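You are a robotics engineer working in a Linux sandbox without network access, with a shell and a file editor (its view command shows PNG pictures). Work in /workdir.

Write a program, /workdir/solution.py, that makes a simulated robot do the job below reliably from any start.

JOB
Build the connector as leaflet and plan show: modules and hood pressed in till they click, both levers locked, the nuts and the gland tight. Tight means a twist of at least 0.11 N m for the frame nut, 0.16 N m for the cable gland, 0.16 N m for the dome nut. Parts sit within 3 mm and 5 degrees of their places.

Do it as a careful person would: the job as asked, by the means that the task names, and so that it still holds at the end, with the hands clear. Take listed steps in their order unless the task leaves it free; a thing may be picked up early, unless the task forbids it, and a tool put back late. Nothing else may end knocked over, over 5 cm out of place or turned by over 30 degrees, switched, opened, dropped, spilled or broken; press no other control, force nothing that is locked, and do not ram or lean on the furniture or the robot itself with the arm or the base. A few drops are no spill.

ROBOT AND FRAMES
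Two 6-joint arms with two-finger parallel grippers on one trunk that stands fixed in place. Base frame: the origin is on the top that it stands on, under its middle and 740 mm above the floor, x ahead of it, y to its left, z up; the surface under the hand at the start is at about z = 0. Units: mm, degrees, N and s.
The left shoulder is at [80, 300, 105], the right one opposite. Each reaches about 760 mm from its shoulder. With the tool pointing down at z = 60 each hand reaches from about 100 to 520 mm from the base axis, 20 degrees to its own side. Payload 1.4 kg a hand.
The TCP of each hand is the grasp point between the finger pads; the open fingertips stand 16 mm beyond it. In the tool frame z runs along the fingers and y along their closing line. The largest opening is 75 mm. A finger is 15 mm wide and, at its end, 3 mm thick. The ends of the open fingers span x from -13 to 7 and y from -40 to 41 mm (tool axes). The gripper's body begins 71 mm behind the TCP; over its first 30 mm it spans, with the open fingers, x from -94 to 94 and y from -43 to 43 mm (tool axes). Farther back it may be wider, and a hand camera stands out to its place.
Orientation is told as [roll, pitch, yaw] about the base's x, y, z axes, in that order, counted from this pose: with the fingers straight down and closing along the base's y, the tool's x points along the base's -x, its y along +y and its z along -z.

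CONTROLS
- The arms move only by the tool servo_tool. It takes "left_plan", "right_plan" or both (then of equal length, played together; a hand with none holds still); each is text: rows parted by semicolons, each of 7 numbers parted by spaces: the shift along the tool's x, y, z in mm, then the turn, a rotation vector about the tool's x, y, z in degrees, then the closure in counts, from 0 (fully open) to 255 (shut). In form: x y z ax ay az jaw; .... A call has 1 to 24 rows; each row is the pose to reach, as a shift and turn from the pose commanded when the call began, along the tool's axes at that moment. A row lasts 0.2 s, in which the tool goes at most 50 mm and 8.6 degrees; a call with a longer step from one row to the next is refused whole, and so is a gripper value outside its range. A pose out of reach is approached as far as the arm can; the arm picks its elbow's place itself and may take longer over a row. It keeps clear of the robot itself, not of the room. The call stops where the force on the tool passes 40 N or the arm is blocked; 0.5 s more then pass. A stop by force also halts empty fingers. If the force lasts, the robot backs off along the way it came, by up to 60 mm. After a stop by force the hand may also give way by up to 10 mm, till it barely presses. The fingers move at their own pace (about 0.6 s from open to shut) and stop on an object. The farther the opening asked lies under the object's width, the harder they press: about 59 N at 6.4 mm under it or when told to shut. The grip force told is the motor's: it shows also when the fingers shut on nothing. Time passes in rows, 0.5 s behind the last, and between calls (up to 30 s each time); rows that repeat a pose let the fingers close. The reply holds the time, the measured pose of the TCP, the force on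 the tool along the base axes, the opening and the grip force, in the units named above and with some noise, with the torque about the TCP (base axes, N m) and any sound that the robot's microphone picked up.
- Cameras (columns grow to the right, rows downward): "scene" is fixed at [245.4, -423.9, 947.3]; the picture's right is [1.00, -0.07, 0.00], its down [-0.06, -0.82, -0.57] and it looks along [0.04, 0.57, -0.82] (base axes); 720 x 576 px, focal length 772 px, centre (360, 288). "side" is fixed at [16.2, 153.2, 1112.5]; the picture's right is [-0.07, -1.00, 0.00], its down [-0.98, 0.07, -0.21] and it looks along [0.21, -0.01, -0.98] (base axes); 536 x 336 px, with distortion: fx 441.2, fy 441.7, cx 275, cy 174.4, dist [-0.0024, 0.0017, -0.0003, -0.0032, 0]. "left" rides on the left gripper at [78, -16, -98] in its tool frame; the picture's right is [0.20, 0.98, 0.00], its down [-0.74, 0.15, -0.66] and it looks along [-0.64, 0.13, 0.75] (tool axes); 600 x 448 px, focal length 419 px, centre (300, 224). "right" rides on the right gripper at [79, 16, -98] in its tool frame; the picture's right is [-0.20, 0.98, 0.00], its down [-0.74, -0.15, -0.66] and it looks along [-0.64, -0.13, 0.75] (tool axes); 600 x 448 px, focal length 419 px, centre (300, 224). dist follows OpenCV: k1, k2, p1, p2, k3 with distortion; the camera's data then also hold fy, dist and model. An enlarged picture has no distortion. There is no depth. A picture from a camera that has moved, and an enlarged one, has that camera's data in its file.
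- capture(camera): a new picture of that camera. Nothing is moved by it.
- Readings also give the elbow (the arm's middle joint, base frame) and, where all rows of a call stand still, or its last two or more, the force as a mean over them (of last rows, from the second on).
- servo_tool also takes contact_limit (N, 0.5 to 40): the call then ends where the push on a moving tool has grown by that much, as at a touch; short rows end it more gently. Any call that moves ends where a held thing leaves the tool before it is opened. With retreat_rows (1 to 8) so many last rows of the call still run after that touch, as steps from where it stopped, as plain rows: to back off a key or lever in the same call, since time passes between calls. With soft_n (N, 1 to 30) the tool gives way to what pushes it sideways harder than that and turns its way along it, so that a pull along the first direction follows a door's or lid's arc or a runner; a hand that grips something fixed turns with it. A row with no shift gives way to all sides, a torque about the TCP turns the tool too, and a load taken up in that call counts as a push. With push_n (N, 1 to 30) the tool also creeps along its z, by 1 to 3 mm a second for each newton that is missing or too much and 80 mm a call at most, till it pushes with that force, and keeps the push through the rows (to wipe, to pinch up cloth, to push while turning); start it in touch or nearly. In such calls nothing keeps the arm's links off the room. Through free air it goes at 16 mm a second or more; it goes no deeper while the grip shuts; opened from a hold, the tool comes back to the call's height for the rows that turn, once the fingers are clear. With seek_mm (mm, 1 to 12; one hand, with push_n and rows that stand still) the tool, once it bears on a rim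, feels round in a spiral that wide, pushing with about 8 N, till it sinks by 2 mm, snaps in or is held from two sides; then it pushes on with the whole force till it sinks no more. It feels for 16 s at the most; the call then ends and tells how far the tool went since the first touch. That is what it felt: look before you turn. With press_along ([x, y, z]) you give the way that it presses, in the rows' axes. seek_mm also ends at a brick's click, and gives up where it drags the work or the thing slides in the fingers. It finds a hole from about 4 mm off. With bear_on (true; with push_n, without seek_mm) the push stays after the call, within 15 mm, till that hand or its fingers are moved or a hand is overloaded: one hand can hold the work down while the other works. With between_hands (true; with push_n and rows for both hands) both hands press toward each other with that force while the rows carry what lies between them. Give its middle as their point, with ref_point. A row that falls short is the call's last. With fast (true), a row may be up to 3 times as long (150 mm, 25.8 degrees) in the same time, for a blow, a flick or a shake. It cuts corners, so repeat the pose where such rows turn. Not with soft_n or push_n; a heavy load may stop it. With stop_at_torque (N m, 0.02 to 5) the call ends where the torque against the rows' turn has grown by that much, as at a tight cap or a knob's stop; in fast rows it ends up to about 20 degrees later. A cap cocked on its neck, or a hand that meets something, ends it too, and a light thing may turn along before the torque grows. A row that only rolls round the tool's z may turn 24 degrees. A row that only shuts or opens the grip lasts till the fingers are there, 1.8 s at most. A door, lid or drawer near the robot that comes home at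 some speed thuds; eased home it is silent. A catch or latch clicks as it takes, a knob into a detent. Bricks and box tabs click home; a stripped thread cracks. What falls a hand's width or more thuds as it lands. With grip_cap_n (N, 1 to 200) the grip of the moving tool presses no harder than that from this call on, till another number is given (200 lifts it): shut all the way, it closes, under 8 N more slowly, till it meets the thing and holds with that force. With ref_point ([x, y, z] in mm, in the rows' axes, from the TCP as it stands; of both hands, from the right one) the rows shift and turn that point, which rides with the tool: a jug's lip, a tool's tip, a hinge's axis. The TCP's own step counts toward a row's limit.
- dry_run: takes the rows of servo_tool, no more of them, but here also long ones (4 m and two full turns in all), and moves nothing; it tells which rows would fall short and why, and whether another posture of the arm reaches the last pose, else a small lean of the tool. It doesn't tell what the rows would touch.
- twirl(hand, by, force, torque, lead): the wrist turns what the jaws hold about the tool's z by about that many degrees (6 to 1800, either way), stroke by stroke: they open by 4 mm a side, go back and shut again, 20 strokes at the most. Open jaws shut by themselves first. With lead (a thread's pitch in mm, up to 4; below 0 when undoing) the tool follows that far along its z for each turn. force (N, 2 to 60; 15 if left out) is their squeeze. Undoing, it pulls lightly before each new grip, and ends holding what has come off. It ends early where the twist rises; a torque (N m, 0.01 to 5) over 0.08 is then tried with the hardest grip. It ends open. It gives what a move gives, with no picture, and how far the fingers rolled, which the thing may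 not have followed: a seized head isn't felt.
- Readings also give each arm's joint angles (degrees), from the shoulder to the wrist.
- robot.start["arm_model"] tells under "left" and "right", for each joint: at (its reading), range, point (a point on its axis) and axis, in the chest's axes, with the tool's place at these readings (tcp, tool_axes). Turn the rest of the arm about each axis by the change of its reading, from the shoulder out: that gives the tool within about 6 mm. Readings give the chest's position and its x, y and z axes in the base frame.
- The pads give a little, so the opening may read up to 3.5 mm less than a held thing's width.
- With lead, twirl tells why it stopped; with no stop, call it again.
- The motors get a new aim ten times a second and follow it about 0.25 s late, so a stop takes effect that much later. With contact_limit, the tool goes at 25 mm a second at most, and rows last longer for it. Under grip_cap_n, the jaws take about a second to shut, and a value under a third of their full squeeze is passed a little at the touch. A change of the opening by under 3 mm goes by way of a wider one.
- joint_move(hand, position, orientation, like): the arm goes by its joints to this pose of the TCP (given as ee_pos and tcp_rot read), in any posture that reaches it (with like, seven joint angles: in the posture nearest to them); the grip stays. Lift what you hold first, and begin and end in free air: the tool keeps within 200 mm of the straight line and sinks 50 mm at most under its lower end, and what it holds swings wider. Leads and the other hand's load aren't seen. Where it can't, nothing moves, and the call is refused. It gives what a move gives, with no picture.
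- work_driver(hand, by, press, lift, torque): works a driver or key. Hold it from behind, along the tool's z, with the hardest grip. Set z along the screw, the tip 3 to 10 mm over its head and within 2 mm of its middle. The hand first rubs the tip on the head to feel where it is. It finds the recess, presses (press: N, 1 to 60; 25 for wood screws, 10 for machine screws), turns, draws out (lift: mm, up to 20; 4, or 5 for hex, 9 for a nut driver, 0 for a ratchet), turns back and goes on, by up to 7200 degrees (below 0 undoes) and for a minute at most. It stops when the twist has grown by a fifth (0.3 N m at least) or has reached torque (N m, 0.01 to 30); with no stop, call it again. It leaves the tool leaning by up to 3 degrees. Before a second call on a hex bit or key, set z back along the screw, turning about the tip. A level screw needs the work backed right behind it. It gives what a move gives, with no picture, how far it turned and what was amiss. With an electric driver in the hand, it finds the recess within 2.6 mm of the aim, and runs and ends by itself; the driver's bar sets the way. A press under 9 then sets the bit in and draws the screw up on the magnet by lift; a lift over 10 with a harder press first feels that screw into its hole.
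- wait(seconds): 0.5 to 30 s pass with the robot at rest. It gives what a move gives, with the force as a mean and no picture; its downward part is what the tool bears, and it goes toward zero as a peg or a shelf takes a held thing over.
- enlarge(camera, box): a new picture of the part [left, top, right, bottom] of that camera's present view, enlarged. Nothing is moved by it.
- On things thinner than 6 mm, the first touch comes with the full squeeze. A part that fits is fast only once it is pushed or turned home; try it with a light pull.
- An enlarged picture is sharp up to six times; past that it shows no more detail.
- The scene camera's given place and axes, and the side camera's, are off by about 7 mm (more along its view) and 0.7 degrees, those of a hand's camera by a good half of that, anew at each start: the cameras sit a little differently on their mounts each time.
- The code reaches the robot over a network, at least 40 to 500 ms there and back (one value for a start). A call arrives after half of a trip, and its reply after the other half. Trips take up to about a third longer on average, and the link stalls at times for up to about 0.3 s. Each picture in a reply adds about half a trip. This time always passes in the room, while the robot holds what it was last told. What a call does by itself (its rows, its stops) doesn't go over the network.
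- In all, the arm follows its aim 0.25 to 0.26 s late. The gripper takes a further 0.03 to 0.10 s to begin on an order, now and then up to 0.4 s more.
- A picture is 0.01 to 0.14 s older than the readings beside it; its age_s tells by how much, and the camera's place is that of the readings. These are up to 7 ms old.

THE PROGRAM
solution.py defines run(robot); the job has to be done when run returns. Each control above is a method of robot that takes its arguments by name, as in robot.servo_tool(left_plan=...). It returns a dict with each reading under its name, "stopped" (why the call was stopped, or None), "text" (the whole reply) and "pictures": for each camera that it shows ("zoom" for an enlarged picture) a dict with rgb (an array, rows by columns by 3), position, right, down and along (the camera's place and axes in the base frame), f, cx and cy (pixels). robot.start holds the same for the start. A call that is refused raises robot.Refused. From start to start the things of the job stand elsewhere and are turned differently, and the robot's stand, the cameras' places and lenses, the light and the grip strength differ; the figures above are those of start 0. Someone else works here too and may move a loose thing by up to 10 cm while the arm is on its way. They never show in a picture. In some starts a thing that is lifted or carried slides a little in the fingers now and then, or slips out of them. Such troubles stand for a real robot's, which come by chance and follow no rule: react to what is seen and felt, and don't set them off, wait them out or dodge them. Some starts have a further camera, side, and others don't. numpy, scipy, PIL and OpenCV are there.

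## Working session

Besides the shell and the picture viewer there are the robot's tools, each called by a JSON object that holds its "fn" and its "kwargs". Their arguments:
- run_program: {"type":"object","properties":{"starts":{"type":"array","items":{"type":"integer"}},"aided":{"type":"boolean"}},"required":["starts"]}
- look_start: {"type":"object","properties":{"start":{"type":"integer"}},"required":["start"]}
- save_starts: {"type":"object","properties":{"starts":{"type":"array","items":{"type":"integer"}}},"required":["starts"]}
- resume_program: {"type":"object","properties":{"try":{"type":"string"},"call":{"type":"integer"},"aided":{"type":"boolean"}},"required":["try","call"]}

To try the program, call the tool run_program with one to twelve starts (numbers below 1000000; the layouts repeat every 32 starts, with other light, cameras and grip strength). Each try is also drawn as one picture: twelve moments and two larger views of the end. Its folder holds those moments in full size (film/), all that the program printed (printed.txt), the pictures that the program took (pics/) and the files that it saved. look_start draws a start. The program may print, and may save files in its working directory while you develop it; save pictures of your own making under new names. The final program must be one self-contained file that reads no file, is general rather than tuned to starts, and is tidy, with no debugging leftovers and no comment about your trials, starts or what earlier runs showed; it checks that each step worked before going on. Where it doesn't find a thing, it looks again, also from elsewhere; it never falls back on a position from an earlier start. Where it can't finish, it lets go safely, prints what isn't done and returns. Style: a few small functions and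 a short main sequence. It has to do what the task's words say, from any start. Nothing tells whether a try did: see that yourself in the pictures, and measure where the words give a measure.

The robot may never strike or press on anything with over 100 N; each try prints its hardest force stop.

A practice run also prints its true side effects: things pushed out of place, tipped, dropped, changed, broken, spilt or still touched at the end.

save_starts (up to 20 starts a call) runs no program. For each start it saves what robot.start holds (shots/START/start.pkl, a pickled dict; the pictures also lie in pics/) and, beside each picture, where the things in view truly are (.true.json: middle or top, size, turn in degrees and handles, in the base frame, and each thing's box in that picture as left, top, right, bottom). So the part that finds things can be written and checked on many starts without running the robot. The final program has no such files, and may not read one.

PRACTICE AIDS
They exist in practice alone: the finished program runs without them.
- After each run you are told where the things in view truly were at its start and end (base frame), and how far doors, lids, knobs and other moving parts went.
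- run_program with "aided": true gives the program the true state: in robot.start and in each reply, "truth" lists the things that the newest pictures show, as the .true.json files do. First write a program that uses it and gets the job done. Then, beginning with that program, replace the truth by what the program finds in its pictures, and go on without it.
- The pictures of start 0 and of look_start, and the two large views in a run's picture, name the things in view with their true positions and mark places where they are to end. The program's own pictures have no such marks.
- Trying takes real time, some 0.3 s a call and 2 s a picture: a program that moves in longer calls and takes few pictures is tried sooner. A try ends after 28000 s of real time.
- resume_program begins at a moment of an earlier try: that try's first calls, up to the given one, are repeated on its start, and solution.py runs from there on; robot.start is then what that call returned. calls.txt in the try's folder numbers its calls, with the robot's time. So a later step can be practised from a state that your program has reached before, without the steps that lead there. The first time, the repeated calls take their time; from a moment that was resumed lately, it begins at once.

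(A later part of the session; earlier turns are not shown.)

View /workdir/pics/m.png

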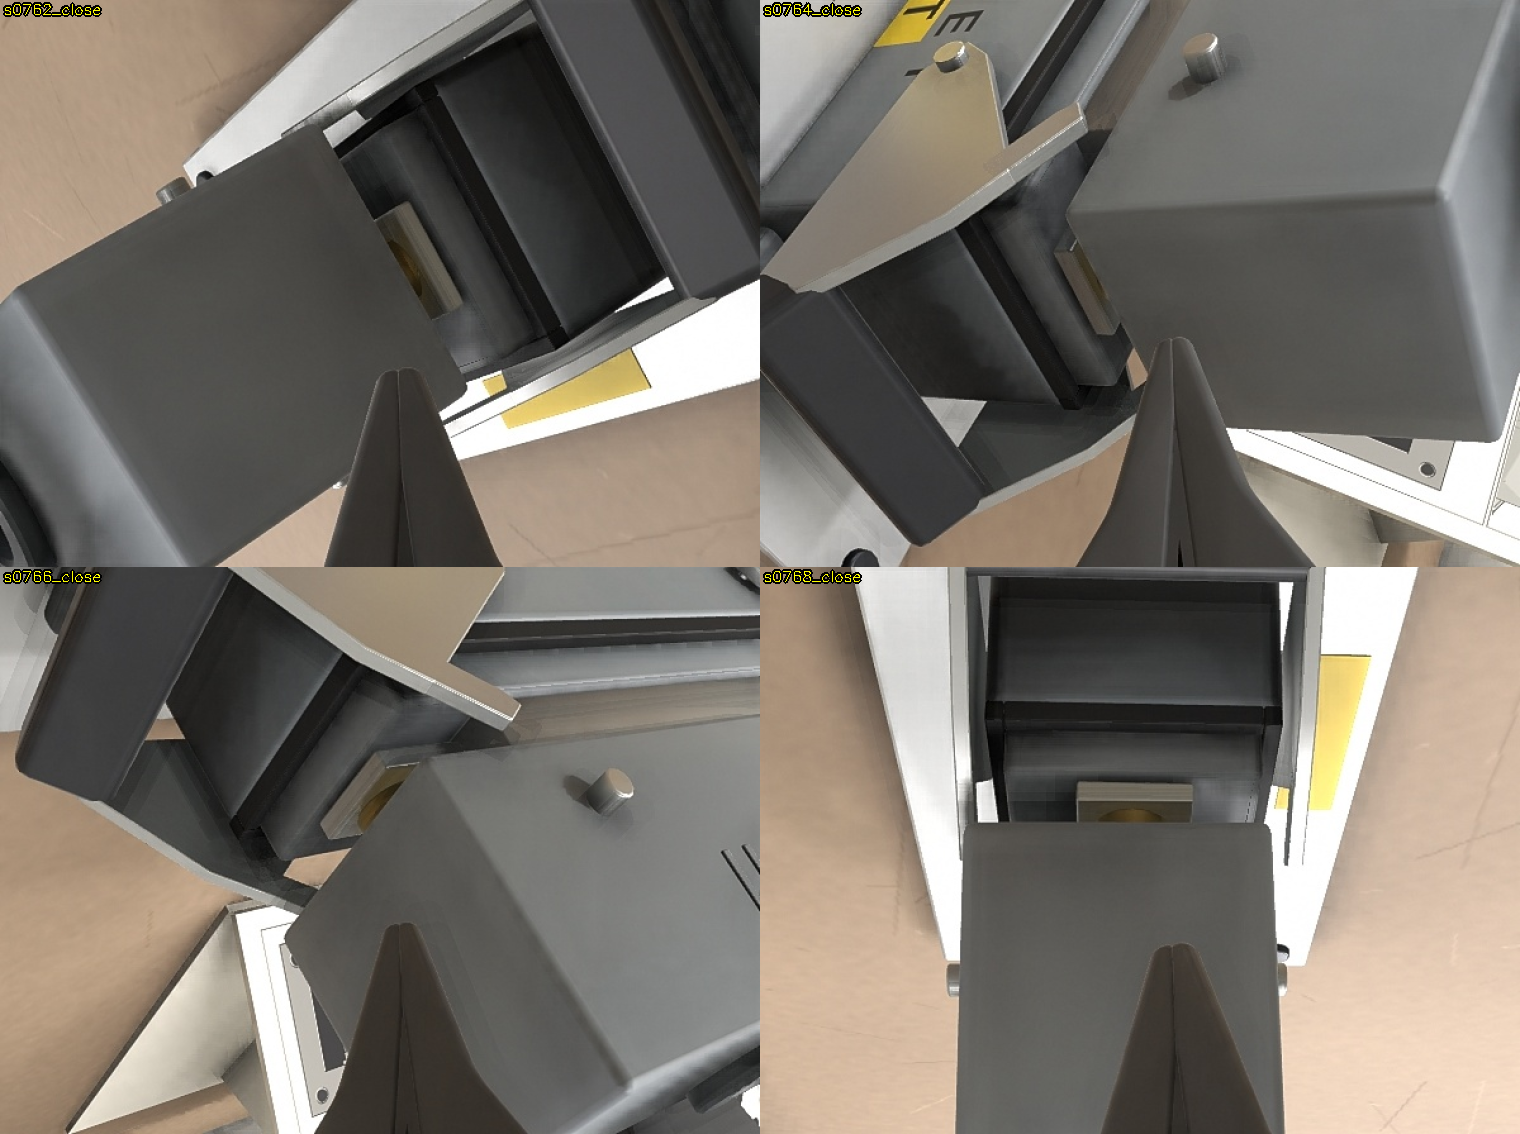

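```bash
cd /workdir && cat src/d_arm.py && cat src/c_shapes.py
```

```text
# ---------------------------------------------------------------- the arms

DOWN = np.diag([-1.0, 1, -1, 1])  # the tool with its fingers straight down
LIMITS = np.array([(-148, 173), (-88, 118), (20, 175), (-88, 88), (25, 155), (-118, 118)], float)
FOREARM = np.hypot(245, 60)
ERRORS = np.array([5, 5, 5, 1, 1, 1] + [2.5] * 6)  # spreads of the errors in an arm's foot and joints
STIFFNESS = np.array([80, 80, 80, 10, 10, 10]) * 1000  # of the joints, in N mm for a radian
HOVER = 45  # how far the tool stays behind a pose while it looks
SAG = np.array([0.8, 1.8, 1.8, 1.2, 1.2, 1.2])  # the most by which free joints lag behind their command


def link_frames(side, q):
    """Each joint's frame and the tool's, as the motors tell them."""
    frames = [pose(60, 300 * side, 64.1, rz=-side * q[0])]
    for step in (pose(20, 0, 40.9, ry=q[1]), pose(z=264, ry=q[2] - 90), pose(245, 0, 60, ry=q[3] - 90),
                 pose(z=-74, rx=side * (q[4] - 90)), pose(z=-35.3, rz=side * q[5]), pose(-44, 0, -131) @ DOWN):
        frames.append(frames[-1] @ step)
    return frames


def joint_angles(side, T):
    """The joint angles at which the motors tell the pose T; not a number where it is out of reach."""
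    wrist = apply(T, (-44, 0, -166.3)) - (60, 300 * side, 105)
    azimuth = np.degrees(np.arctan2(wrist[1], wrist[0]))
    M = pose(rz=-azimuth) @ T @ DOWN
    pitch, lean, roll = np.arctan2(M[0, 2], M[2, 2]), -np.arcsin(M[1, 2].clip(-1, 1)), np.arctan2(M[1, 0], M[1, 1])
    r, z = np.hypot(*wrist[:2]) - 20 + 74 * np.sin(pitch), wrist[2] + 74 * np.cos(pitch)
    d = np.hypot(r, z)
    if not 20 < d < 264 + FOREARM:
        return np.full(6, np.nan)
    shoulder = np.arctan2(r, z) - np.arccos((264 ** 2 + d * d - FOREARM ** 2) / (528 * d))
    elbow = np.pi - np.arccos((264 ** 2 + FOREARM ** 2 - d * d) / (528 * FOREARM)) + np.arctan2(60, 245)
    return np.r_[-side * azimuth, np.degrees(
        [shoulder, elbow, pitch + np.pi - shoulder - elbow, np.pi / 2 + side * lean, side * roll])]


def spare(q):
    """How far the joints stay from their limits, and the wrist from the first axis; below zero where that fails."""
    if np.isnan(q[0]):
        return -99
    outward = 20 + np.sin(np.radians(np.cumsum(q[1:4]) - (0, 13.76, 0))) @ (264, FOREARM, 74)
    return min((q - LIMITS[:, 0]).min(), (LIMITS[:, 1] - q).min(), outward / 4 - 15)


def camera_pose(picture):
    T = np.eye(4)
    u, _, v = np.linalg.svd(np.array([picture[key] for key in ('right', 'down', 'along')]).T)
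    T[:3] = np.c_[u @ v, picture['position']]
    return T


class Arm:
    """One arm, driven in true poses: its readings are corrected by the errors that calibration finds."""

    def __init__(self, robot, name):
        self.robot, self.name, self.side = robot, name, 1 if name == 'left' else -1
        self.errors = 0 * ERRORS
        self.jaw = 0
        self.load = None  # the part in the fingers
        self.table = None  # the table's colour in this arm's camera, once the arm is calibrated
        self.sounds, self.stopped = '', None
        self.read(robot.start)
        self.aim = self.q  # the joint positions last commanded
        self.lens = robot.start['pictures'][name]
        self.mount = inv(self.told) @ camera_pose(self.lens)  # the camera in the tool's frame

    def read(self, reply):
        self.reply, self.sounds = reply, self.sounds + (reply.get('heard') or '')
        roll, pitch, yaw = self.reading('tcp_rot')
        self.told = pose(*self.reading('ee_pos'), rz=yaw) @ pose(ry=pitch) @ pose(rx=roll) @ DOWN
        fine, coarse = joint_angles(self.side, self.told), np.delete(self.reading('joint angles'), 2)
        self.q = fine if np.abs(fine - coarse).max() < 5 else coarse
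        self.opening, self.force = self.reading('grip_width'), np.array(self.reading('contact_force'))
        return reply

    def reading(self, name):
        return self.reply[f'{self.name}_{name}']

    def foot(self):
        place = pose(60, 300 * self.side)
        return place @ pose(*self.errors[:6]) @ inv(place)

    def frames(self, q):
        return self.foot() @ link_frames(self.side, q + self.errors[6:])

    def tool(self, q=None):
        return self.frames(self.q if q is None else q)[-1]

    def effects(self, q):
        """How each of the errors shifts and turns the camera, in its own axes."""
        frames = self.frames(q)
        back = inv(frames[-1] @ self.mount)
        axes = ((5, -self.side), (4, 1), (4, 1), (4, 1), (3, self.side), (5, self.side))
        joints = [sign * carry(back @ frame)[:, k] for frame, (k, sign) in zip(frames, axes)]
        return np.column_stack([carry(back @ self.foot() @ pose(60, 300 * self.side)), *joints])

    def joints(self, T, give=10):
        """The joint positions for a pose; where the wrist cannot bend so far, the tool leans outward by up to give."""
        q = joint_angles(self.side, inv(self.foot()) @ T) - self.errors[6:]
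        if give and q[3] > LIMITS[3, 1] - 2:
            return self.joints(about(T[:3, 3], -pose(rz=-self.side * q[0])[:3, 1]) @ T, give - 1)
        return q

    def balls(self, q, opening=None):
        """Balls that fill the hand, and others that fill the arm's links."""
        frames = self.frames(q)
        hand = hand_balls(round(self.opening if opening is None else opening), self.side)
        corners = frames[[0, 1, 2, 3, 4], :3, 3]
        links = np.vstack([np.linspace(a, b, n) for a, b, n in zip(corners, corners[1:], (2, 8, 8, 3))])
        return np.c_[apply(frames[-1], hand[:, :3]), hand[:, 3]], np.c_[links, np.full(len(links), 45)]

    def anchor(self):
        """Command the pose that the tool is at, which ends any push."""
        self.aim, now = self.q, self.reading
        self.read(self.robot.joint_move(hand=self.name, position=now('ee_pos'), orientation=now('tcp_rot'),
                                        like=now('joint angles')))

    def plan(self, path):
        """The rows for a path of joint positions, as the robot's controls take them."""
        origin = link_frames(self.side, self.aim)[-1]
        steps = [gap(origin, link_frames(self.side, q)[-1]) for q in path]
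        return {self.name + '_plan': ';'.join(' '.join(f'{v:.3f}' for v in step) + f' {self.jaw}' for step in steps)}

    def drive(self, path, **options):
        """Command the joint positions, one a row; tell whether the last was reached without a stop."""
        for first in range(0, len(path), 24):
            reply = self.read(self.robot.servo_tool(**self.plan(path[first:][:24]), **options))
            self.aim, self.stopped = path[first:][:24][-1], reply['stopped']
            note('drive', len(path[first:][:24]), options, self.told[:3, 3], self.force, self.opening, extras(reply))
            short = self.stopped or 'out of reach' in reply['text']
            if short or 'push_n' in options:
                self.anchor()
            if short:
                return False
        return True

    def follow(self, corners, speed=220, **options):
        """Move through the joint positions, starting and ending gently."""
        if np.isnan(corners).any():
            raise Trouble(f'the {self.name} arm cannot reach a pose')
        corners = np.clip(corners, *LIMITS.T)
        fine = np.vstack([np.linspace(a, b, 1 + 40 // len(corners) + 1) for a, b in zip([self.aim, *corners], corners)])
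        poses = [link_frames(self.side, q)[-1] for q in fine]
        steps = [gap(a, b) for a, b in zip(poses, poses[1:])]
        rows = np.cumsum([0] + [max(norm(step[:3]) / speed * 5, norm(step[3:]) / 8, 1e-6) for step in steps])
        paces = np.ones(int(rows[-1]) + 1)
        if len(paces) > 3:
            paces = np.r_[0.3, 0.7, paces[2:], 0.7, 0.3]
        done = np.cumsum(paces) / paces.sum() * rows[-1]
        return self.drive(np.array([np.interp(done, rows, joint) for joint in fine.T]).T, **options)

    def lag(self):
        return np.clip(self.aim - self.q, -SAG, SAG)

    def trace(self, poses, speed=100, **options):
        """Move the tool through the poses, making up for what it now lags behind its command."""
        path = np.array([self.joints(T) for T in poses])
        if min(map(spare, path)) < min(0, spare(self.q)) - 4:
            raise Trouble(f'the {self.name} arm cannot reach a pose')
        return self.follow(path + self.lag(), speed, **options)

    def press(self, T, force):
        """Go to T and back, commanding as much beyond it as makes the fingertips push straight down."""
        before, q = self.aim, self.joints(T)
        heights = np.array([apply(self.tool(q + step), (0, 0, 14))[2] for step in np.eye(7, 6)])
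        beyond = force * np.degrees(np.degrees(heights[6] - heights[:6]) / STIFFNESS)
        self.follow([q + before - self.q + beyond], 40)
        note('pressed', gap(T, self.tool()), self.force, self.sounds)
        self.follow([before], 80)

    def line(self, T, speed=100, **options):
        start = self.tool()
        step = gap(start, T)
        return self.trace([start @ pose(*step * k / 6) for k in range(1, 7)], speed, **options)

    def back_off(self):
        """Draw the tool back along its fingers, as far as the arm has room for that."""
        poses = [self.tool() @ pose(z=-HOVER * k / 6) for k in range(7)]
        self.trace([T for T in poses if spare(self.joints(T)) > min(0, spare(self.q)) - 4])

    def settle(self, T, within=0.5, tries=5):
        """Move to T and take up what the joints' friction leaves."""
        for _ in range(tries):
            miss = gap(self.tool(), T)
            if norm(miss[:3]) < within and norm(miss[3:]) < 2 * within:
                break
            self.line(T)

    def set_jaws(self, opening, **options):
        self.jaw = int(np.clip(round(255 * (1 - opening / 75)), 0, 255))
        self.drive([self.aim], **options)

    def look(self, at=None, radius=0):
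        """A picture from the hand's camera; with a point, enlarged to show so much around it."""
        zoom, f, centre = 1, self.lens['f'], np.array([self.lens['cx'], self.lens['cy']])
        if at is not None:
            point = apply(inv(self.tool() @ self.mount), at)
            zoom = np.clip(centre[1] * point[2] / (f * radius), 1, 4)
        if zoom > 1.2:
            half = centre / zoom
            middle = np.clip(point[:2] / point[2] * f + centre, half, 2 * centre - half)
            frame = np.r_[middle - half, middle + half].round().astype(int).tolist()
            picture = self.robot.enlarge(camera=self.name, box=frame)['pictures']['zoom']
        else:
            picture = self.robot.capture(camera=self.name)['pictures'][self.name]
        view = View(picture, self.tool() @ self.mount)
        view.arm, view.q, view.tool = self, self.q, self.tool()
        view.free = ~view.cover(finger_shape(round(self.opening)), view.tool, 3)
        return view

    def fit_mount(self):
        """Find where the camera truly sits, from the fingers' outline at several openings; tell whether it worked."""
        home, views = inv(self.mount), []
        for opening in (75, 40, 14):
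            self.set_jaws(opening)
            picture = self.robot.capture(camera=self.name)['pictures'][self.name]
            views.append((View(picture, np.eye(4)), finger_shape(self.opening)))
        T, shares = fit_fingers(views, home)
        note('mount', self.name, np.array(shares), gap(home, T))
        if min(shares) > 0.55:
            self.mount = inv(T)
        return min(shares) > 0.55


def fit_fingers(views, home):
    """The tool's pose before the camera, near home, and the share of the fingers' edges that fit in each view."""
    prior, shares = leeway([4, 4, 4, 0.3, 0.3, 0.3]), []
    small, fingers = views[0][0].shrunk(2), views[0][1]
    T = max((small.fit(fingers, pose(*shift) @ home, prior, (12, 8, 5, 3, 2), home)
             for shift in product((0, -5, 5), (0, -5, 5), (0, -6, 6))), key=lambda fit: fit[1])[0]
    for view, fingers in views:
        T, share, info = view.fit(fingers, T, prior)
        prior = prior + 0.05 * info
        shares.append(share)
    return T, shares


# ---------------------------------------------------------------- the things, each in its own frame

def lever_shape():
    """The open lever at the base's left end, in the base's frame: two cheeks with hooks, and the bar."""
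    plate = ((39.3, 42), (46, 35.5), (97.7, 32), (101, 42), (84.5, 62.5), (70, 65.7), (43.5, 48))
    hook = ((70, 65.7), (59.7, 74.3), (63.5, 77), (84.5, 62.5))
    bar = ((103.5, 27.5), (110, 36.5), (96, 46.5), (89.5, 37.5))
    cheeks = [[(i * x, y, z) for x in (28, 30) for y, z in outline] for i in SIDES for outline in (plate, hook)]
    return Shape([*cheeks, [(29 * i, y, z) for i in SIDES for y, z in bar]])


def lever_pose(side, raised):
    return pose(rz=90 - 90 * side) @ about((0, 45, 42), (raised, 0, 0))


def base_shape(left=0, right=0):
    """The base with its levers raised by so much."""
    return BASE.plus(LEVER, lever_pose(1, left)).plus(LEVER, lever_pose(-1, right))


def board_shape(width, run, height, depth):
    """A leaning board, from the middle of its front foot."""
    face = np.array([(0, width / 2, 0), (0, -width / 2, 0), (run, -width / 2, height), (run, width / 2, height)])
    return Shape(marks=[face], plain=[np.r_[face, rect(1, width, 0, (depth, 0))]], step=6)


SIDES = (1, -1)
SLOTS = 17 * (np.arange(6) - 2.5)
STUD = 63.6
PLATE, HOLDER_SIZE = (108.7, 239.3, 8), (200, 60, 17.5)
BASE = Shape([box(108.7, 239.3, 0, 8), box(41.7, 147.9, 58, 65.5),
              *[rod(9.8, 8, 8.8, (i * 44, j * 108.9), 16) for i, j in product(SIDES, SIDES)],
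              *[rod(4, 65.5, 81.5, (0, j * STUD), 12) for j in SIDES]],
             [rect(13.7, 59.7, 8, (-43, 0)), rect(38, 107, 65.5), rect(48.5, 154.2, 58)],
             [box(48.5, 154.2, 8, 58)], step=3)
LEVER = lever_shape()
HOUSING = Shape(plain=[box(61, 170, 8, 78), box(61, 220, 27, 62), box(15, 62, 7, 8, (-43, 0))])  # the base but its plate
FEET = Shape(plain=[box(76, 205, 0, 3, (60, 300 * side)) for side in SIDES])
HOLDER = Shape([box(200, 60, 0, 17.5)], [rect(16.9, 33, 17.5, (32 * k, 0)) for k in np.arange(6) - 2.5], step=3)
LEAFLET, PLAN = board_shape(420, 135, 265, 193), board_shape(270, 90, 179, 143)
FRAME = Shape([box(36.7, 102.2, 0, 22), *[box(19.6, 21.1, 11, 13.5, (0, j * 61.65)) for j in SIDES]],
              [*[rect(32.4, 16, 22, (0, y)) for y in SLOTS], *[ring(7, 13.5, (0, j * STUD), 12) for j in SIDES]])
NUT = Shape([rod(14, 0.4, 12.1), rod(16.4, 12.1, 25.1)],
            [ring(7.85, 26.1, n=16), ring(14.3, 26.1), ring(7.85, 0, n=16)[::-1]], step=1.5)
HOOD = Shape([box(50.2, 154, 0, 59.5), rod(39.2, 59.5, 64.5),
              *[apply(pose(0, j * 45, 13.4, ry=90 * i), rod(5.3, 25.1, 30.5, n=12)) for i, j in product(SIDES, SIDES)]],
             [ring(24.7, 64.5)], step=3)
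GLAND = Shape([rod(23, 0, 7.4), apply(pose(rz=30), rod(36.5, 7.4, 18.7, n=6)), rod(27.05, 18.7, 30)],
              [ring(25.2, 31.1), ring(21.1, 31.1), ring(19.15, 30), ring(19.15, 0)[::-1]])
BUNG = Shape([rod(17.9, 0.6, 20.4), rod(13.05, 20.4, 39)], step=1.5)
DOME = Shape([rod(35.9, 0.6, 15), np.r_[ring(33.3, 19), ring(24.2, 22.1)]],
             [ring(15.2, 22.1), ring(27, 0)[::-1]], [rod(33.1, 15, 19)])
TABLE = Shape(plain=[box(3000, 3000, -200, 0)])
MAST = Shape(plain=[rod(108, 0, 68, n=12), rod(80, 68, 120, n=12), np.r_[ring(60, 120, n=8), ring(60, 650, (-150, 0), 8)]])
WALLS = Shape(plain=[box(100, 3000, 0, 1200, (500, 0)), box(3000, 100, 0, 1200, (0, -720))])  # in the base's frame


class Kind:
    """A sort of part. It looks the same after a turn by period about its axis.

    Each grip is a width and a pose, along whose y the pads close; the first is the best. At the height clear
    above its seat the part touches nothing yet, and at the height release the fingers let it go.
    """

    def __init__(self, name, shape, colour, period, grips, clear, release):
        self.name, self.shape, self.colour, self.period, self.grips = name, shape, colour, period, grips
        self.clear, self.release = clear, release
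        self.spins = np.array([pose(rz=a) for a in range(0, 360, 180 if period == 180 else 30)])
        self.corners = np.vstack(shape.solids)
        self.middle = np.array([0, 0, self.corners[:, 2].max() / 2])
        self.radius = norm(self.corners - self.middle, axis=1).max()
        self.rests = [self.laid(turn) for turn in (pose(), pose(ry=90), pose(rx=180), pose(rz=90) @ pose(rx=90))]
        self.rests = self.rests[:4 if period == 180 else 3]
        self.twins = np.array([about(self.middle, (180, 0, 0))])  # poses that are easily mistaken for the true one
        if name == 'frame':
            self.twins = np.array([pose(y=y) for y in (-34, -17, 17, 34)])
        self.patterns = []  # how the contacts on its top look, if it has any
        self.slants = [self.laid(turn) for turn in (pose(ry=20), pose(rx=20), pose(ry=45), pose(ry=68))]

    def laid(self, turn):
        """The part turned so, on the level z = 0, with its middle over the origin."""
        x, y, _ = apply(turn, self.middle)
        return pose(-x, -y, -apply(turn, self.corners)[:, 2].min()) @ turn


def module_kind(name, colour, diameters, contacts):
    """A sort of module, whose contacts are rings with these inner and outer diameters."""
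    rings = [ring(d, 35.8, at, 8 if d < 5 else 14) for d in diameters for at in contacts]
    grips = [(30.6, pose(z=26)), (14, pose(z=26, rz=90)), (30.6, pose(z=14)),
             *[(35.8, pose(3, 0, 18, rx=90 * side)) for side in SIDES]]
    kind = Kind(name, Shape([box(14.1, 30.6, 0, 35.8)], rings, step=1.5), colour, 180, grips, 39, 11)
    zones = np.digitize(2 * norm(MODULE_TOP[..., None, :2] - contacts, axis=-1).min(-1), diameters)
    kind.patterns = [detail(zones == k)[4:-4, 4:-4] for k in (0, 1)]
    return kind


MODULE_TOP = np.dstack(np.meshgrid(np.linspace(-7, 7, 29), np.linspace(-15, 15, 61), 35.8))
KINDS = {kind.name: kind for kind in (
    Kind('hood', HOOD, 'grey', 180, [(50.2, pose(0, y, 36, rz=90)) for y in (0, 20, -20)], 41, 1),
    Kind('frame', FRAME, 'grey', 180, [(36.7, pose(0, y, 16, rz=90)) for y in (0, 25, -25)], 19, 3.5),
    Kind('bung', BUNG, 'red', 1, [(12.8, pose(z=33)), (17.9, pose(z=12))], 25, 3),
    Kind('frame nut', NUT, 'brass', 1, [(16, pose(z=17))], 16, 5),
    module_kind('air module', 'blue', (7.6, 9.3), [(0, 6.54 * j) for j in SIDES]),
    module_kind('signal module', 'beige', (2.3, 4.1), [(3.62 * i, 4.36 * (j - 2.5)) for i in SIDES for j in range(6)]),
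    module_kind('power module', 'black', (6, 7.85), [(0, 8.7 * j) for j in (-1, 0, 1)]),
    Kind('dome nut', DOME, 'black', 1, [(36, pose(z=13))], 33, 4),
    Kind('gland', GLAND, 'silver', 60, [(27, pose(z=30.5)), (34, pose(z=13))], 12, 3.8))}

# A finger's sections, from the tip back: z, least x, inner y and outer y (from the pad's face).
FINGER = np.array([(14.5, -5.9, 0, 2.8), (-12.4, -29.2, 0.8, 7.6), (-45, -58.9, 3, 21.2), (-66, -94, 3, 37)])


def finger_section(z, side, opening, count=2):
    back, inner, outer = (np.interp(-z, -FINGER[:, 0], FINGER[:, k]) for k in (1, 2, 3))
    return [(x, side * (opening / 2 + y), z) for x in np.linspace(back, 6.3, count) for y in (inner, outer)]


@lru_cache(64)
def finger_shape(opening):
    """Both fingers and the body behind them, in the tool's frame; only the outline of their front parts is used for fits."""
    pieces = [finger_section(a, side, opening) + finger_section(b, side, opening)
              for a, b in zip(FINGER[:, 0], FINGER[1:, 0]) for side in SIDES]
    shape = Shape(pieces[:4], plain=[*pieces[4:], box(106, 100, -95, -66, (-41, 0))], step=1.5)
    shape.edges = shape.edges[(np.abs(shape.edges[:, 5]) > 0.1) | (shape.edges[:, 2] > 10)] * np.r_[np.ones(12), 0]
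    return shape


@lru_cache(64)
def hand_balls(opening, side):
    """Balls (x, y, z, radius) that fill the fingers, the gripper's body and the camera, in the tool's frame."""
    fingers = [(*p, 0) for z in (16, 10, 3, -4, -12, -21, -32, -45, -55, -66) for i in SIDES
               for p in finger_section(z, i, opening, 3 + int((16 - z) / 10))]
    body = [(x, y, -84, 14) for x in range(-82, 9, 18) for y in (-31, -10, 10, 31)]
    camera = [(x, -16 * side, -104, 25 if x > 70 else 14) for x in (5, 30, 55, 80)]
    return np.array(fingers + body + camera + [(-44, 0, z, 38) for z in (-115, -145)], float)
```

```bash
cd /workdir && cat dev/m_y.py && ls runs/052_start170 runs/052_start170/pics | tail -30 && tail -30 runs/052_start170/printed.txt | cut -c1-250 && cat /tmp/h.py
```

```text
def run(robot):
    robot,bench=resume(robot,'/workdir/runs/051_start170/ck_11.pkl',758)
    try:
        L,R=bench.arms;B=bench.base.pose
        hood=[p for p in bench.parts if p.name=='hood'][0];hood.pose=B@pose(z=77)
        print([ (t['name'],t['centre']) for t in robot.start.get('truth',[]) if 'hood' in t['name']])
        tgt=apply(B,(0,-70,78))
        for want in ((0,-0.9,0.42),(-0.5,-0.75,0.42),(-0.85,-0.45,0.3),(0.3,-0.8,0.5)):
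            st=[q for q in bench.viewpoints(R,tgt,(200,260,330),(45,60,70)) if bench.clearance(R,q,bench.obstacles())>20]
            st.sort(key=lambda q:-unit((R.tool(q)@R.mount)[:3,3]-tgt)@want)
            for q in st[:6]:
                c=bench.way(R,q)
                if c and R.follow(c):
                    v=R.look(tgt,48);show('close',v);print(unit(v.eye-tgt).round(2),norm(v.eye-tgt));break
    except Exception: traceback.print_exc(file=sys.stdout)
runs/052_start170:
calls.txt
dbg.txt
film
film.png
log.pkl
pics
printed.txt
s0762_close.jpg
s0764_close.jpg
s0766_close.jpg
s0768_close.jpg
solution.py
views.pkl

runs/052_start170/pics:
820_zoom.json
820_zoom.png
822_zoom.json
822_zoom.png
824_zoom.json
824_zoom.png
826_zoom.json
826_zoom.png
[('connector hood', [285.0, 290.0, 109.0])]
[ 0.   -0.87  0.5 ] 260.14490423888634
[-0.61 -0.61  0.5 ] 200.81113024681184
[-0.66 -0.67  0.34] 200.2629986648655
[-0.01 -0.86  0.5 ] 258.63948989894294
import sys;sys.path.insert(0,'/workdir/dev')
import logr,numpy as np
L=logr.load('/workdir/runs/'+sys.argv[1])
for n,name,kw,r,tag in L:
    if int(sys.argv[2])<=n<=int(sys.argv[3]) and r and r.get('truth'):
        t={x['name']:x for x in r['truth']}
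        print(n,name,[(k,np.round(v['centre'],1).tolist(),round(v['yaw'],1),round(v.get('tilt',0),1)) for k,v in t.items() if any(w in k for w in sys.argv[4:])])
```

```bash
cd /workdir && cat src/b_view.py src/g_handle.py
```

```text
# ---------------------------------------------------------------- pictures

class View:
    """A hand camera's picture, with the camera's pose and the shapes that hide parts of it."""

    def __init__(self, picture, camera):
        self.rgb, self.f, self.camera = picture['rgb'], picture['f'], camera
        self.centre = np.array([picture['cx'], picture['cy']]) - 0.5
        self.size = np.array(self.rgb.shape[1::-1])
        self.tone = cv2.GaussianBlur(np.sqrt(self.rgb.astype(np.float32) * 255), (0, 0), 0.8)
        self.free = np.ones(self.rgb.shape[:2], bool)
        self.hiders = Shape()

    @property
    def eye(self):
        return self.camera[:3, 3]

    def shrunk(self, by):
        """The same view with fewer pixels."""
        cx, cy = (self.centre + 0.5) / by
        small = cv2.resize(self.rgb, None, fx=1 / by, fy=1 / by, interpolation=cv2.INTER_AREA)
        view = View({'rgb': small, 'f': self.f / by, 'cx': cx, 'cy': cy}, self.camera)
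        view.free, view.hiders = cv2.resize(np.uint8(self.free), view.size) > 0, self.hiders
        return view

    def pixels(self, points):
        p = (points - self.eye) @ self.camera[:3, :3]
        return p[..., :2] / np.maximum(p[..., 2:], 1) * self.f + self.centre

    def ground(self, pixel, z=0):
        """Where a pixel's ray reaches the height z."""
        ray = self.camera[:3, :3] @ (*(pixel - self.centre), self.f)
        return self.eye + ray * (z - self.eye[2]) / min(ray[2], -10)

    def cover(self, shape, T=np.eye(4), grow=0):
        """The pixels that a shape covers."""
        mask, seen = np.zeros(self.free.shape, np.uint8), inv(self.camera) @ T
        for solid in shape.solids:
            p = apply(seen, solid)
            ahead, behind = p[p[:, 2] > 30], p[p[:, 2] <= 30, None]
            if len(ahead):
                cuts = ahead + (behind - ahead) * (30 - ahead[:, 2:]) / (behind - ahead)[..., 2:]
                p = np.vstack([ahead, *cuts])
                corners = (p[:, :2] / p[:, 2:] * self.f + self.centre).clip(-9000, 9000)
                cv2.fillConvexPoly(mask, cv2.convexHull(corners.round().astype(np.int32)), 1)
        return cv2.dilate(mask, np.ones((2 * grow + 1,) * 2, np.uint8)) > 0

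    def edges(self, shape, T):
        """The shape's edge points that no solid hides."""
        edges = shape.outline(apply(inv(T), self.eye))
        return edges[~self.hiders.hides(self.eye, apply(T, edges[:, :3]))]

    def samples(self, edges, T):
        """Those of the edge points that are in the picture: as they are, as pixels, and the normals there."""
        points = apply(T, edges[:, :3])
        at = self.pixels(points)
        along = self.pixels(points + 0.1 * edges[:, 3:6] @ T[:3, :3].T) - at
        ok = (at > 3).all(1) & (at < self.size - 4).all(1)
        ok &= norm(along, axis=1) * norm(points - self.eye, axis=1) / self.f > 0.02
        ok[ok] = self.free[at[ok, 1].astype(int), at[ok, 0].astype(int)]
        return edges[ok, :3], at[ok], unit(along[ok])[:, ::-1] * [1, -1]

    def match(self, at, normals, reach):
        """How far along each normal the picture's nearest clear edge lies, and how sure that is."""
        steps = np.arange(-reach - 2, reach + 3)
        line = at[:, None] + steps[None, :, None] * normals[:, None]
        aside = (normals[:, ::-1] * [1, -1])[:, None]
        tones = sum(cv2.remap(self.tone, np.float32(line + side * aside), None, cv2.INTER_LINEAR,
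                              borderMode=cv2.BORDER_REPLICATE) for side in (-1.2, 0, 1.2))
        slope = np.sqrt((tones[:, 2:] - tones[:, :-2]) ** 2 @ np.ones(3)) / 6
        a, b, c = slope[:, :-2], slope[:, 1:-1], slope[:, 2:]
        merit = ((b >= a) & (b > c)) * b / (b + 8) * np.exp(-0.7 * (steps[2:-2] / reach) ** 2)
        best = np.arange(len(at)), merit.argmax(1)
        a, b, c = a[best], b[best], c[best]
        offset = best[1] - reach + np.clip(0.5 * (a - c) / np.minimum(a - 2 * b + c, -1e-6), -0.5, 0.5)
        return offset, np.where(merit[best] > 0, b * b / (b * b + 25), 0)

    @cached_property
    def slopes(self):
        """The products of the picture's slopes: xx, xy and yy."""
        gx, gy = (cv2.Sobel(self.tone, -1, i, 1 - i, scale=1 / 8) for i in (1, 0))
        return [square @ np.ones(3, np.float32) for square in (gx * gx, gx * gy, gy * gy)]

    @cached_property
    def edge_maps(self):
        """How strong an edge there is near each pixel, for twelve directions."""
        xx, xy, yy = self.slopes
        power, spread = (xx + yy) / (xx + yy + 30) * self.free, cv2.magnitude(xx - yy, 2 * xy) + 1e-6
        cosine, sine, maps = (xx - yy) / spread, 2 * xy / spread, []
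        for k in range(12):
            facing = cv2.addWeighted(cosine, math.cos(k * math.pi / 6) / 2, sine, math.sin(k * math.pi / 6) / 2, 0.5)
            maps.append(cv2.GaussianBlur(cv2.dilate(power * cv2.pow(facing, 8), np.ones((3, 3))), (0, 0), 1.2))
        return np.array(maps)

    def slide(self, shape, T, reach, plane=np.eye(4)):
        """Shift the shape along the plane's x and y, by reach at most, till its edges fit best; give score and pose."""
        points, _, normals = self.samples(self.edges(shape, T), T)
        if len(points) < 10:
            return 0, T
        keep = np.linspace(0, len(points) - 1, min(len(points), 100)).astype(int)
        bins = np.int32(np.round(np.arctan2(normals[keep, 1], normals[keep, 0]) * 12 / np.pi)) % 12
        steps = np.linspace(-reach, reach, int(0.7 * reach * self.f / norm(T[:3, 3] - self.eye)) | 3)
        shifts = np.stack(np.meshgrid(steps, steps), -1).reshape(-1, 2) @ plane[:3, :2].T
        x, y, z = np.float32(shifts @ self.camera[:3, :3]).T[..., None] + np.float32(
            apply(inv(self.camera) @ T, points[keep])).T[:, None]
        u, v = (np.int32(w / z * np.float32(self.f) + np.float32(c + 0.5)).clip(0, n - 1)
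                for w, c, n in zip((x, y), self.centre, self.size.tolist()))
        scores = self.edge_maps.take((bins * self.size[1] + v) * self.size[0] + u).mean(1)
        return scores.max(), pose(*shifts[scores.argmax()]) @ T

    def fit(self, shape, T, prior, reaches=(8, 6, 4, 3, 2, 2), home=None):
        """Fit the shape's edges, held to home (else T) by the information matrix prior.

        Gives the pose, the share of the edges that were found and the picture's information on the pose.
        """
        home = T if home is None else home
        for turn, reach in enumerate(reaches):
            if turn % 3 == 0:
                edges = self.edges(shape, T)
            points, at, normals = self.samples(edges, T)
            if len(points) < 10:
                return T, 0, np.zeros((6, 6))
            offset, sure = self.match(at, normals, reach)
            seen = inv(self.camera) @ T
            p = apply(seen, points)
            shift = np.column_stack([normals, -(normals * p[:, :2]).sum(1) / p[:, 2]]) * self.f / p[:, 2:] @ seen[:3, :3]
            J, x, pull = np.hstack([shift, np.radians(np.cross(points, shift))]), np.zeros(6), prior @ gap(home, T)
            for _ in range(4):
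                weight = sure / (1 + ((offset - J @ x) / (0.3 * reach)) ** 2) ** 2 / (0.7 * reach) ** 2
                info = J.T * weight @ J
                x = np.linalg.solve(info + prior, J.T * weight @ offset - pull)
            T = T @ pose(*x)
        return T, (sure * np.exp(-((offset - J @ x) / 1.2) ** 2)).sum() / (len(offset) + 5), info


def detail(image):
    """An image without its grain and its slow shading."""
    return cv2.GaussianBlur(np.float32(image), (0, 0), 0.8) - cv2.GaussianBlur(np.float32(image), (0, 0), 2.5)


def leeway(sigmas, T=np.eye(4)):
    """The information matrix for a pose T whose shifts and turns, in the outer axes, have these spreads."""
    turn = np.zeros((6, 6))
    turn[:3, :3] = turn[3:, 3:] = T[:3, :3]
    return turn.T / np.square(sigmas) @ turn


# ---------------------------------------------------------------- planning moves

NO_WAY = (np.inf, None)
# A move: the tool's pose in the part's frame, the jaws' width on the part and around it, and the part's new pose.
Move = namedtuple('Move', 'arm part grasp jaws goal')


def best_of(entries):
    """The entry whose first item, its cost, is least."""
    return min(entries, key=lambda entry: entry[0], default=NO_WAY)


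def leaning(lean, depth=8):
    """The tool at a grip, leaning about the line along which the fingers close, with their tips so far past it."""
    return pose(ry=lean) @ DOWN @ pose(z=depth - 16)


def slant(T):
    """How far the tool at T is from pointing down."""
    return math.degrees(math.acos(max(-1, min(1, -T[2, 2]))))


def strain(arm, T, give=0):
    """A cost for holding the tool at T; infinite where it cannot be done."""
    q = arm.joints(T, give) if slant(T) < 57 else [np.nan]
    return 6 / spare(q) + (abs(q[5]) + abs(q[4] - 90)) / 300 + slant(T) / 40 if spare(q) > 2 else np.inf


def effort(bench, arm, T, jaws, rise, obstacles):
    """A cost for being at T with the fingers around something, and for getting there from behind and from above."""
    poses, free = (T, T @ pose(z=-HOVER), pose(z=rise) @ T), np.inf
    cost = max(strain(arm, stop, give) for stop, give in zip(poses, (0, 8, 8)))
    if cost < np.inf:
        low, back, high = map(arm.joints, poses)
        if any(barred is arm and np.abs(q - low).max() < 12 for barred, q in bench.barred):
            return np.inf
        for q, wide in ((low, 1), (low, 0), ((2 * low + back) / 3, 1), (back, 1), (high, 0)):
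            free = min(free, bench.clearance(arm, q, obstacles, jaws[wide], PARKED))
            if free < 0.8:
                return np.inf
        hand, links = arm.balls(low, jaws[1])
        cost += max(0, 12 - ball_gap(hand, links[:9])) / 3  # the robot may refuse to fold an arm so far
        cost += 3 * sum(failed is arm and np.abs(q - back).max() < 20 for failed, q in bench.shunned)
    return cost + 5 / free


def easiest(bench, arm, poses, fees, jaws, rise, obstacles):
    """The least sum of effort and fee among the most promising tool poses, and which of them it is for."""
    strains, best = np.array([strain(arm, T) for T in poses]) + fees, NO_WAY
    for rank, k in enumerate(np.argsort(strains)):
        if strains[k] + 0.3 < best[0] and rank < (12 if best[0] < np.inf else 60):
            best = best_of([best, (effort(bench, arm, poses[k], jaws, rise, obstacles) + fees[k], k)])
    return best


def detour(bench, part, points):
    """A cost for setting a part down at each point: for the way there and on to the base, and for a long reach."""
    marks = part.pose, bench.base.pose, bench.nearest().frames(PARKED)[0]
    there, onward, reach = cdist([T[:2, 3] for T in marks], points[:, :2])
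    return (there + onward) / 300 + np.abs(reach - 330).clip(60) / 75


def grasps(kind):
    """All ways to hold a part of this kind with enough of it between the pads, as cost, pose and jaws."""
    for (k, (width, grip)), lean in product(enumerate(kind.grips), range(-180, 180, 9)):
        for depth, slack in ((8, 10), (4, 10), (1, 10), (4, 5), (1, 5)):
            if 2 * kind.middle[2] - grip[2, 3] + depth > 6:
                cost = (8 - depth) / 3 + (10 - slack) / 2 + 2 * min(k, 2)
                yield cost, grip @ leaning(lean, depth), (width, width + slack)


def plan_move(bench, part, goals, rise, *ignored):
    """The best move that takes a part to one of the goals, or None."""
    obstacles, spins, options, best = bench.obstacles(part, *ignored), part.kind.spins, [], NO_WAY
    goals = np.array([goal @ spin for goal, spin in product(goals, spins)]).reshape(-1, 4, 4)
    fees = detour(bench, part, goals[:, :3, 3])
    for arm, (cost, grasp, jaws) in product(bench.able(), grasps(part.kind)):
        if (goals[:, 2] @ grasp[:, 2] < -0.55).any():
            takes = part.pose @ spins @ grasp
            options.append((cost + min(strain(arm, T) for T in takes), cost, arm, grasp, jaws, takes))
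    for least, cost, arm, grasp, jaws, takes in sorted(options, key=lambda option: option[0]):
        if least + 1.3 < best[0]:
            take, i = easiest(bench, arm, takes, np.zeros(len(takes)), jaws, HOVER, obstacles)
            if cost + take + 0.7 < best[0]:
                put, k = easiest(bench, arm, goals @ grasp, fees - fees.min(), jaws, rise, obstacles)
                if cost + take + put < best[0]:
                    best = cost + take + put, Move(arm, part, spins[i] @ grasp, jaws, goals[k] @ inv(spins[i]))
    return best[1]


def roomy_places(bench, part):
    """Other free places on the table for a part, not far out of its way and away from the arms' feet."""
    cells = apply(bench.base.pose, CELLS)
    room = bench.obstacles(bench.table, part).distance(cells) - part.kind.radius
    merit = bench.random.normal(np.minimum(room, 70), 2) - 25 * detour(bench, part, cells)
    merit[norm(cells - part.pose[:3, 3], axis=1) < 60 * (part.pose[2, 2] > 0.9)] = -np.inf
    merit[(np.abs(CELLS[:, :2]) > (200, 420)).any(1) | (cells[:, 0] < 110) | (room < 20)] = -np.inf
    merit[np.hypot(cells[:, 0] - 60, np.abs(cells[:, 1]) - 300) < 180] = -np.inf
    for _ in range(12):
        if merit.max() > -np.inf:
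            yield cells[merit.argmax(), :2]
            merit[norm(cells - cells[merit.argmax()], axis=1) < 70] = -np.inf


def plan_hop(bench, part, *ignored):
    """A move that stands a part on a roomy place, or else lays it there so that it can be stood up; or None."""
    kind, obstacles, (width, grip) = part.kind, bench.obstacles(part), part.kind.grips[0]

    def easy(arm, T):
        return effort(bench, arm, T, (width, width + 10), HOVER, obstacles) < 5

    def can_be_raised(place, rest):
        raises = [spin @ grip @ leaning(45, 1) for spin in kind.spins]
        return any(easy(arm, place @ rest @ G) and any(easy(arm, place @ pose(rz=yaw) @ G) for yaw in range(0, 360, 45))
                   for arm, G in product(bench.able(), raises))

    places = [pose(*at, rz=yaw) for at, yaw in product(roomy_places(bench, part), range(0, 180, 45))]
    move = plan_move(bench, part, places, HOVER, *ignored)
    if move is None and part.pose[2, 2] < 0.7:
        lays = list(product(places + [place @ pose(rz=180) for place in places], kind.rests[1::2]))
        for chosen in ([lay for lay in lays if can_be_raised(*lay)], lays):
            move = move or plan_move(bench, part, [place @ rest for place, rest in chosen], HOVER, *ignored)
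    return move


def plan_room(bench, part):
    """A move that takes away a neighbour that keeps the fingers from a part, or None."""
    near = sorted((other for other in bench.parts if other is not part and other.seat is None),
                  key=lambda other: norm(other.pose[:3, 3] - part.pose[:3, 3]) - other.kind.radius)[:3]
    for others in ([near[:1], near[1:2], near[2:], near] if near else ()):
        if plan_hop(bench, part, *others):
            return next(filter(None, (plan_hop(bench, other) for other in others)), None)


# ---------------------------------------------------------------- taking and carrying

def lose(part, why):
    part.last, part.pose, part.seat = part.pose, None, None
    raise Trouble(f'the {part.name} {why}')


def look_at_part(bench, arm, part):
    """Measure a part on the table anew; tell whether it lies as was thought."""
    view = arm.look(apply(part.pose, part.kind.middle), part.kind.radius + 25)
    view.hiders = bench.obstacles(part)
    others = [pose(z=z) @ about(apply(part.pose, part.kind.middle), (0, 0, yaw)) @ part.pose
              for z, yaw in product((0, -4, 4, -8, 8), (0, -5, 5))]
    score, T = locate(view, part.kind, part.pose, others, 16, (5, 5, 3, 1.5, 1.5, 6))
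    note('part', part.name, score, gap(part.pose, T))
    show('part', view, (part.shape, T))
    if score < 0.35:
        lose(part, 'is not where it was')
    change, part.pose = gap(part.pose, T), T
    return norm(change[:3]) < 8 and norm(change[3:]) < 8


def take(bench, move):
    """Pick a part up; tell whether that was done, or whether the move has to be planned anew."""
    arm, part, (width, opened) = move.arm, move.part, move.jaws
    bench.call_up(arm)
    arm.set_jaws(width + 36)
    bench.go(arm, arm.joints(part.pose @ move.grasp @ pose(z=-HOVER)))
    if not look_at_part(bench, arm, part):
        return False
    arm.set_jaws(opened)
    T = part.pose @ move.grasp
    arm.settle(T @ pose(z=5 - HOVER), 2)
    arm.settle(T @ pose(z=-20), 1, 2)
    arm.settle(T, 0.7, 4)
    arm.settle(T, 2.2, 3)
    x, _, z, _, tilt, _ = miss = gap(T, arm.tool())
    note('grasp miss', miss, arm.force)
    if norm(miss[:3]) < 3.5:
        arm.set_jaws(0)
    note('gripped', arm.opening, width, gap(T, arm.tool()), arm.force)
    if abs(arm.opening - width + 1) > 3.8:
        arm.set_jaws(opened)
        arm.back_off()
        lose(part, 'was missed')
    part.in_hand, part.taken, arm.load = inv(move.grasp @ pose(x, 0, z, ry=tilt)), T, part
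    arm.line(pose(z=HOVER) @ T)
    if arm.opening > 5 and arm.tool()[2, 3] < T[2, 3] + HOVER / 3:
        release(arm)
        lose(part, 'does not come up')
    return True


def look_at_load(view):
    """Measure how the part sits in the fingers, where it may have slid or swung."""
    arm, part = view.arm, view.arm.load
    view.hiders = Shape().plus(finger_shape(round(arm.opening + 1)), view.tool)
    swung = [view.tool @ pose(z=3) @ about((0, 0, 3), (0, tilt, 0)) @ part.in_hand for tilt in range(-36, 37, 6)]
    score, T = locate(view, part.kind, view.tool @ part.in_hand, swung, 12, (2, 2, 0.6, 1, 1, 3),
                      view.tool @ pose(rx=90), doubt=0.24)
    note('load', part.name, score, gap(view.tool @ part.in_hand, T), arm.opening)
    show('load', view, (part.shape, T))
    if score < 0.22 or arm.opening < 5:
        raise Trouble(f'the {part.name} has slipped')
    view.hiders, part.in_hand = Shape().plus(part.shape, T), inv(view.tool) @ T


def can_bring(bench, arm, goal):
    """Whether the hand can bring the part to the goal as it is held now."""
    T = goal @ inv(arm.load.in_hand)
    return strain(arm, T) < np.inf and bench.clearance(arm, arm.joints(T), bench.obstacles()) > -1


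def check_load(bench, view, goal):
    look_at_load(view)
    if not can_bring(bench, view.arm, goal):
        raise Trouble(f'the {view.arm.load.name} has shifted in the fingers')


def release(arm):
    """Open the fingers where they are and draw them back."""
    part, arm.load = arm.load, None
    part.pose = arm.tool() @ part.in_hand
    arm.set_jaws(arm.opening + 11)
    arm.back_off()


def set_down(bench, move):
    arm, part = move.arm, move.part
    bench.go(arm, arm.joints(pose(z=HOVER) @ move.goal @ inv(part.in_hand)))
    check_load(bench, arm.look(apply(arm.tool() @ part.in_hand, part.kind.middle), part.kind.radius + 25), move.goal)
    T = move.goal @ inv(part.in_hand)
    arm.settle(pose(z=8) @ T, 1.5, 3)
    arm.line(pose(z=-2) @ T, 40)
    if arm.tool()[2, 3] > T[2, 3] + 7:
        raise Trouble(f'the {part.name} does not come down')
    release(arm)
    part.pose = move.goal


def recover(bench):
    """After some trouble: put a held part back where it was taken, or count it lost."""
    arm = bench.busy
    part = arm and arm.load
    if part and arm.opening > 5:
        T = part.pose @ inv(part.in_hand) if can_bring(bench, arm, part.pose) else part.taken
        bench.go(arm, arm.joints(pose(z=HOVER) @ T))
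        arm.settle(pose(z=15) @ T, 1.5, 2)
        arm.line(T, 40)
        release(arm)
    elif part:
        arm.load, part.last, part.pose = None, arm.tool(), None
```

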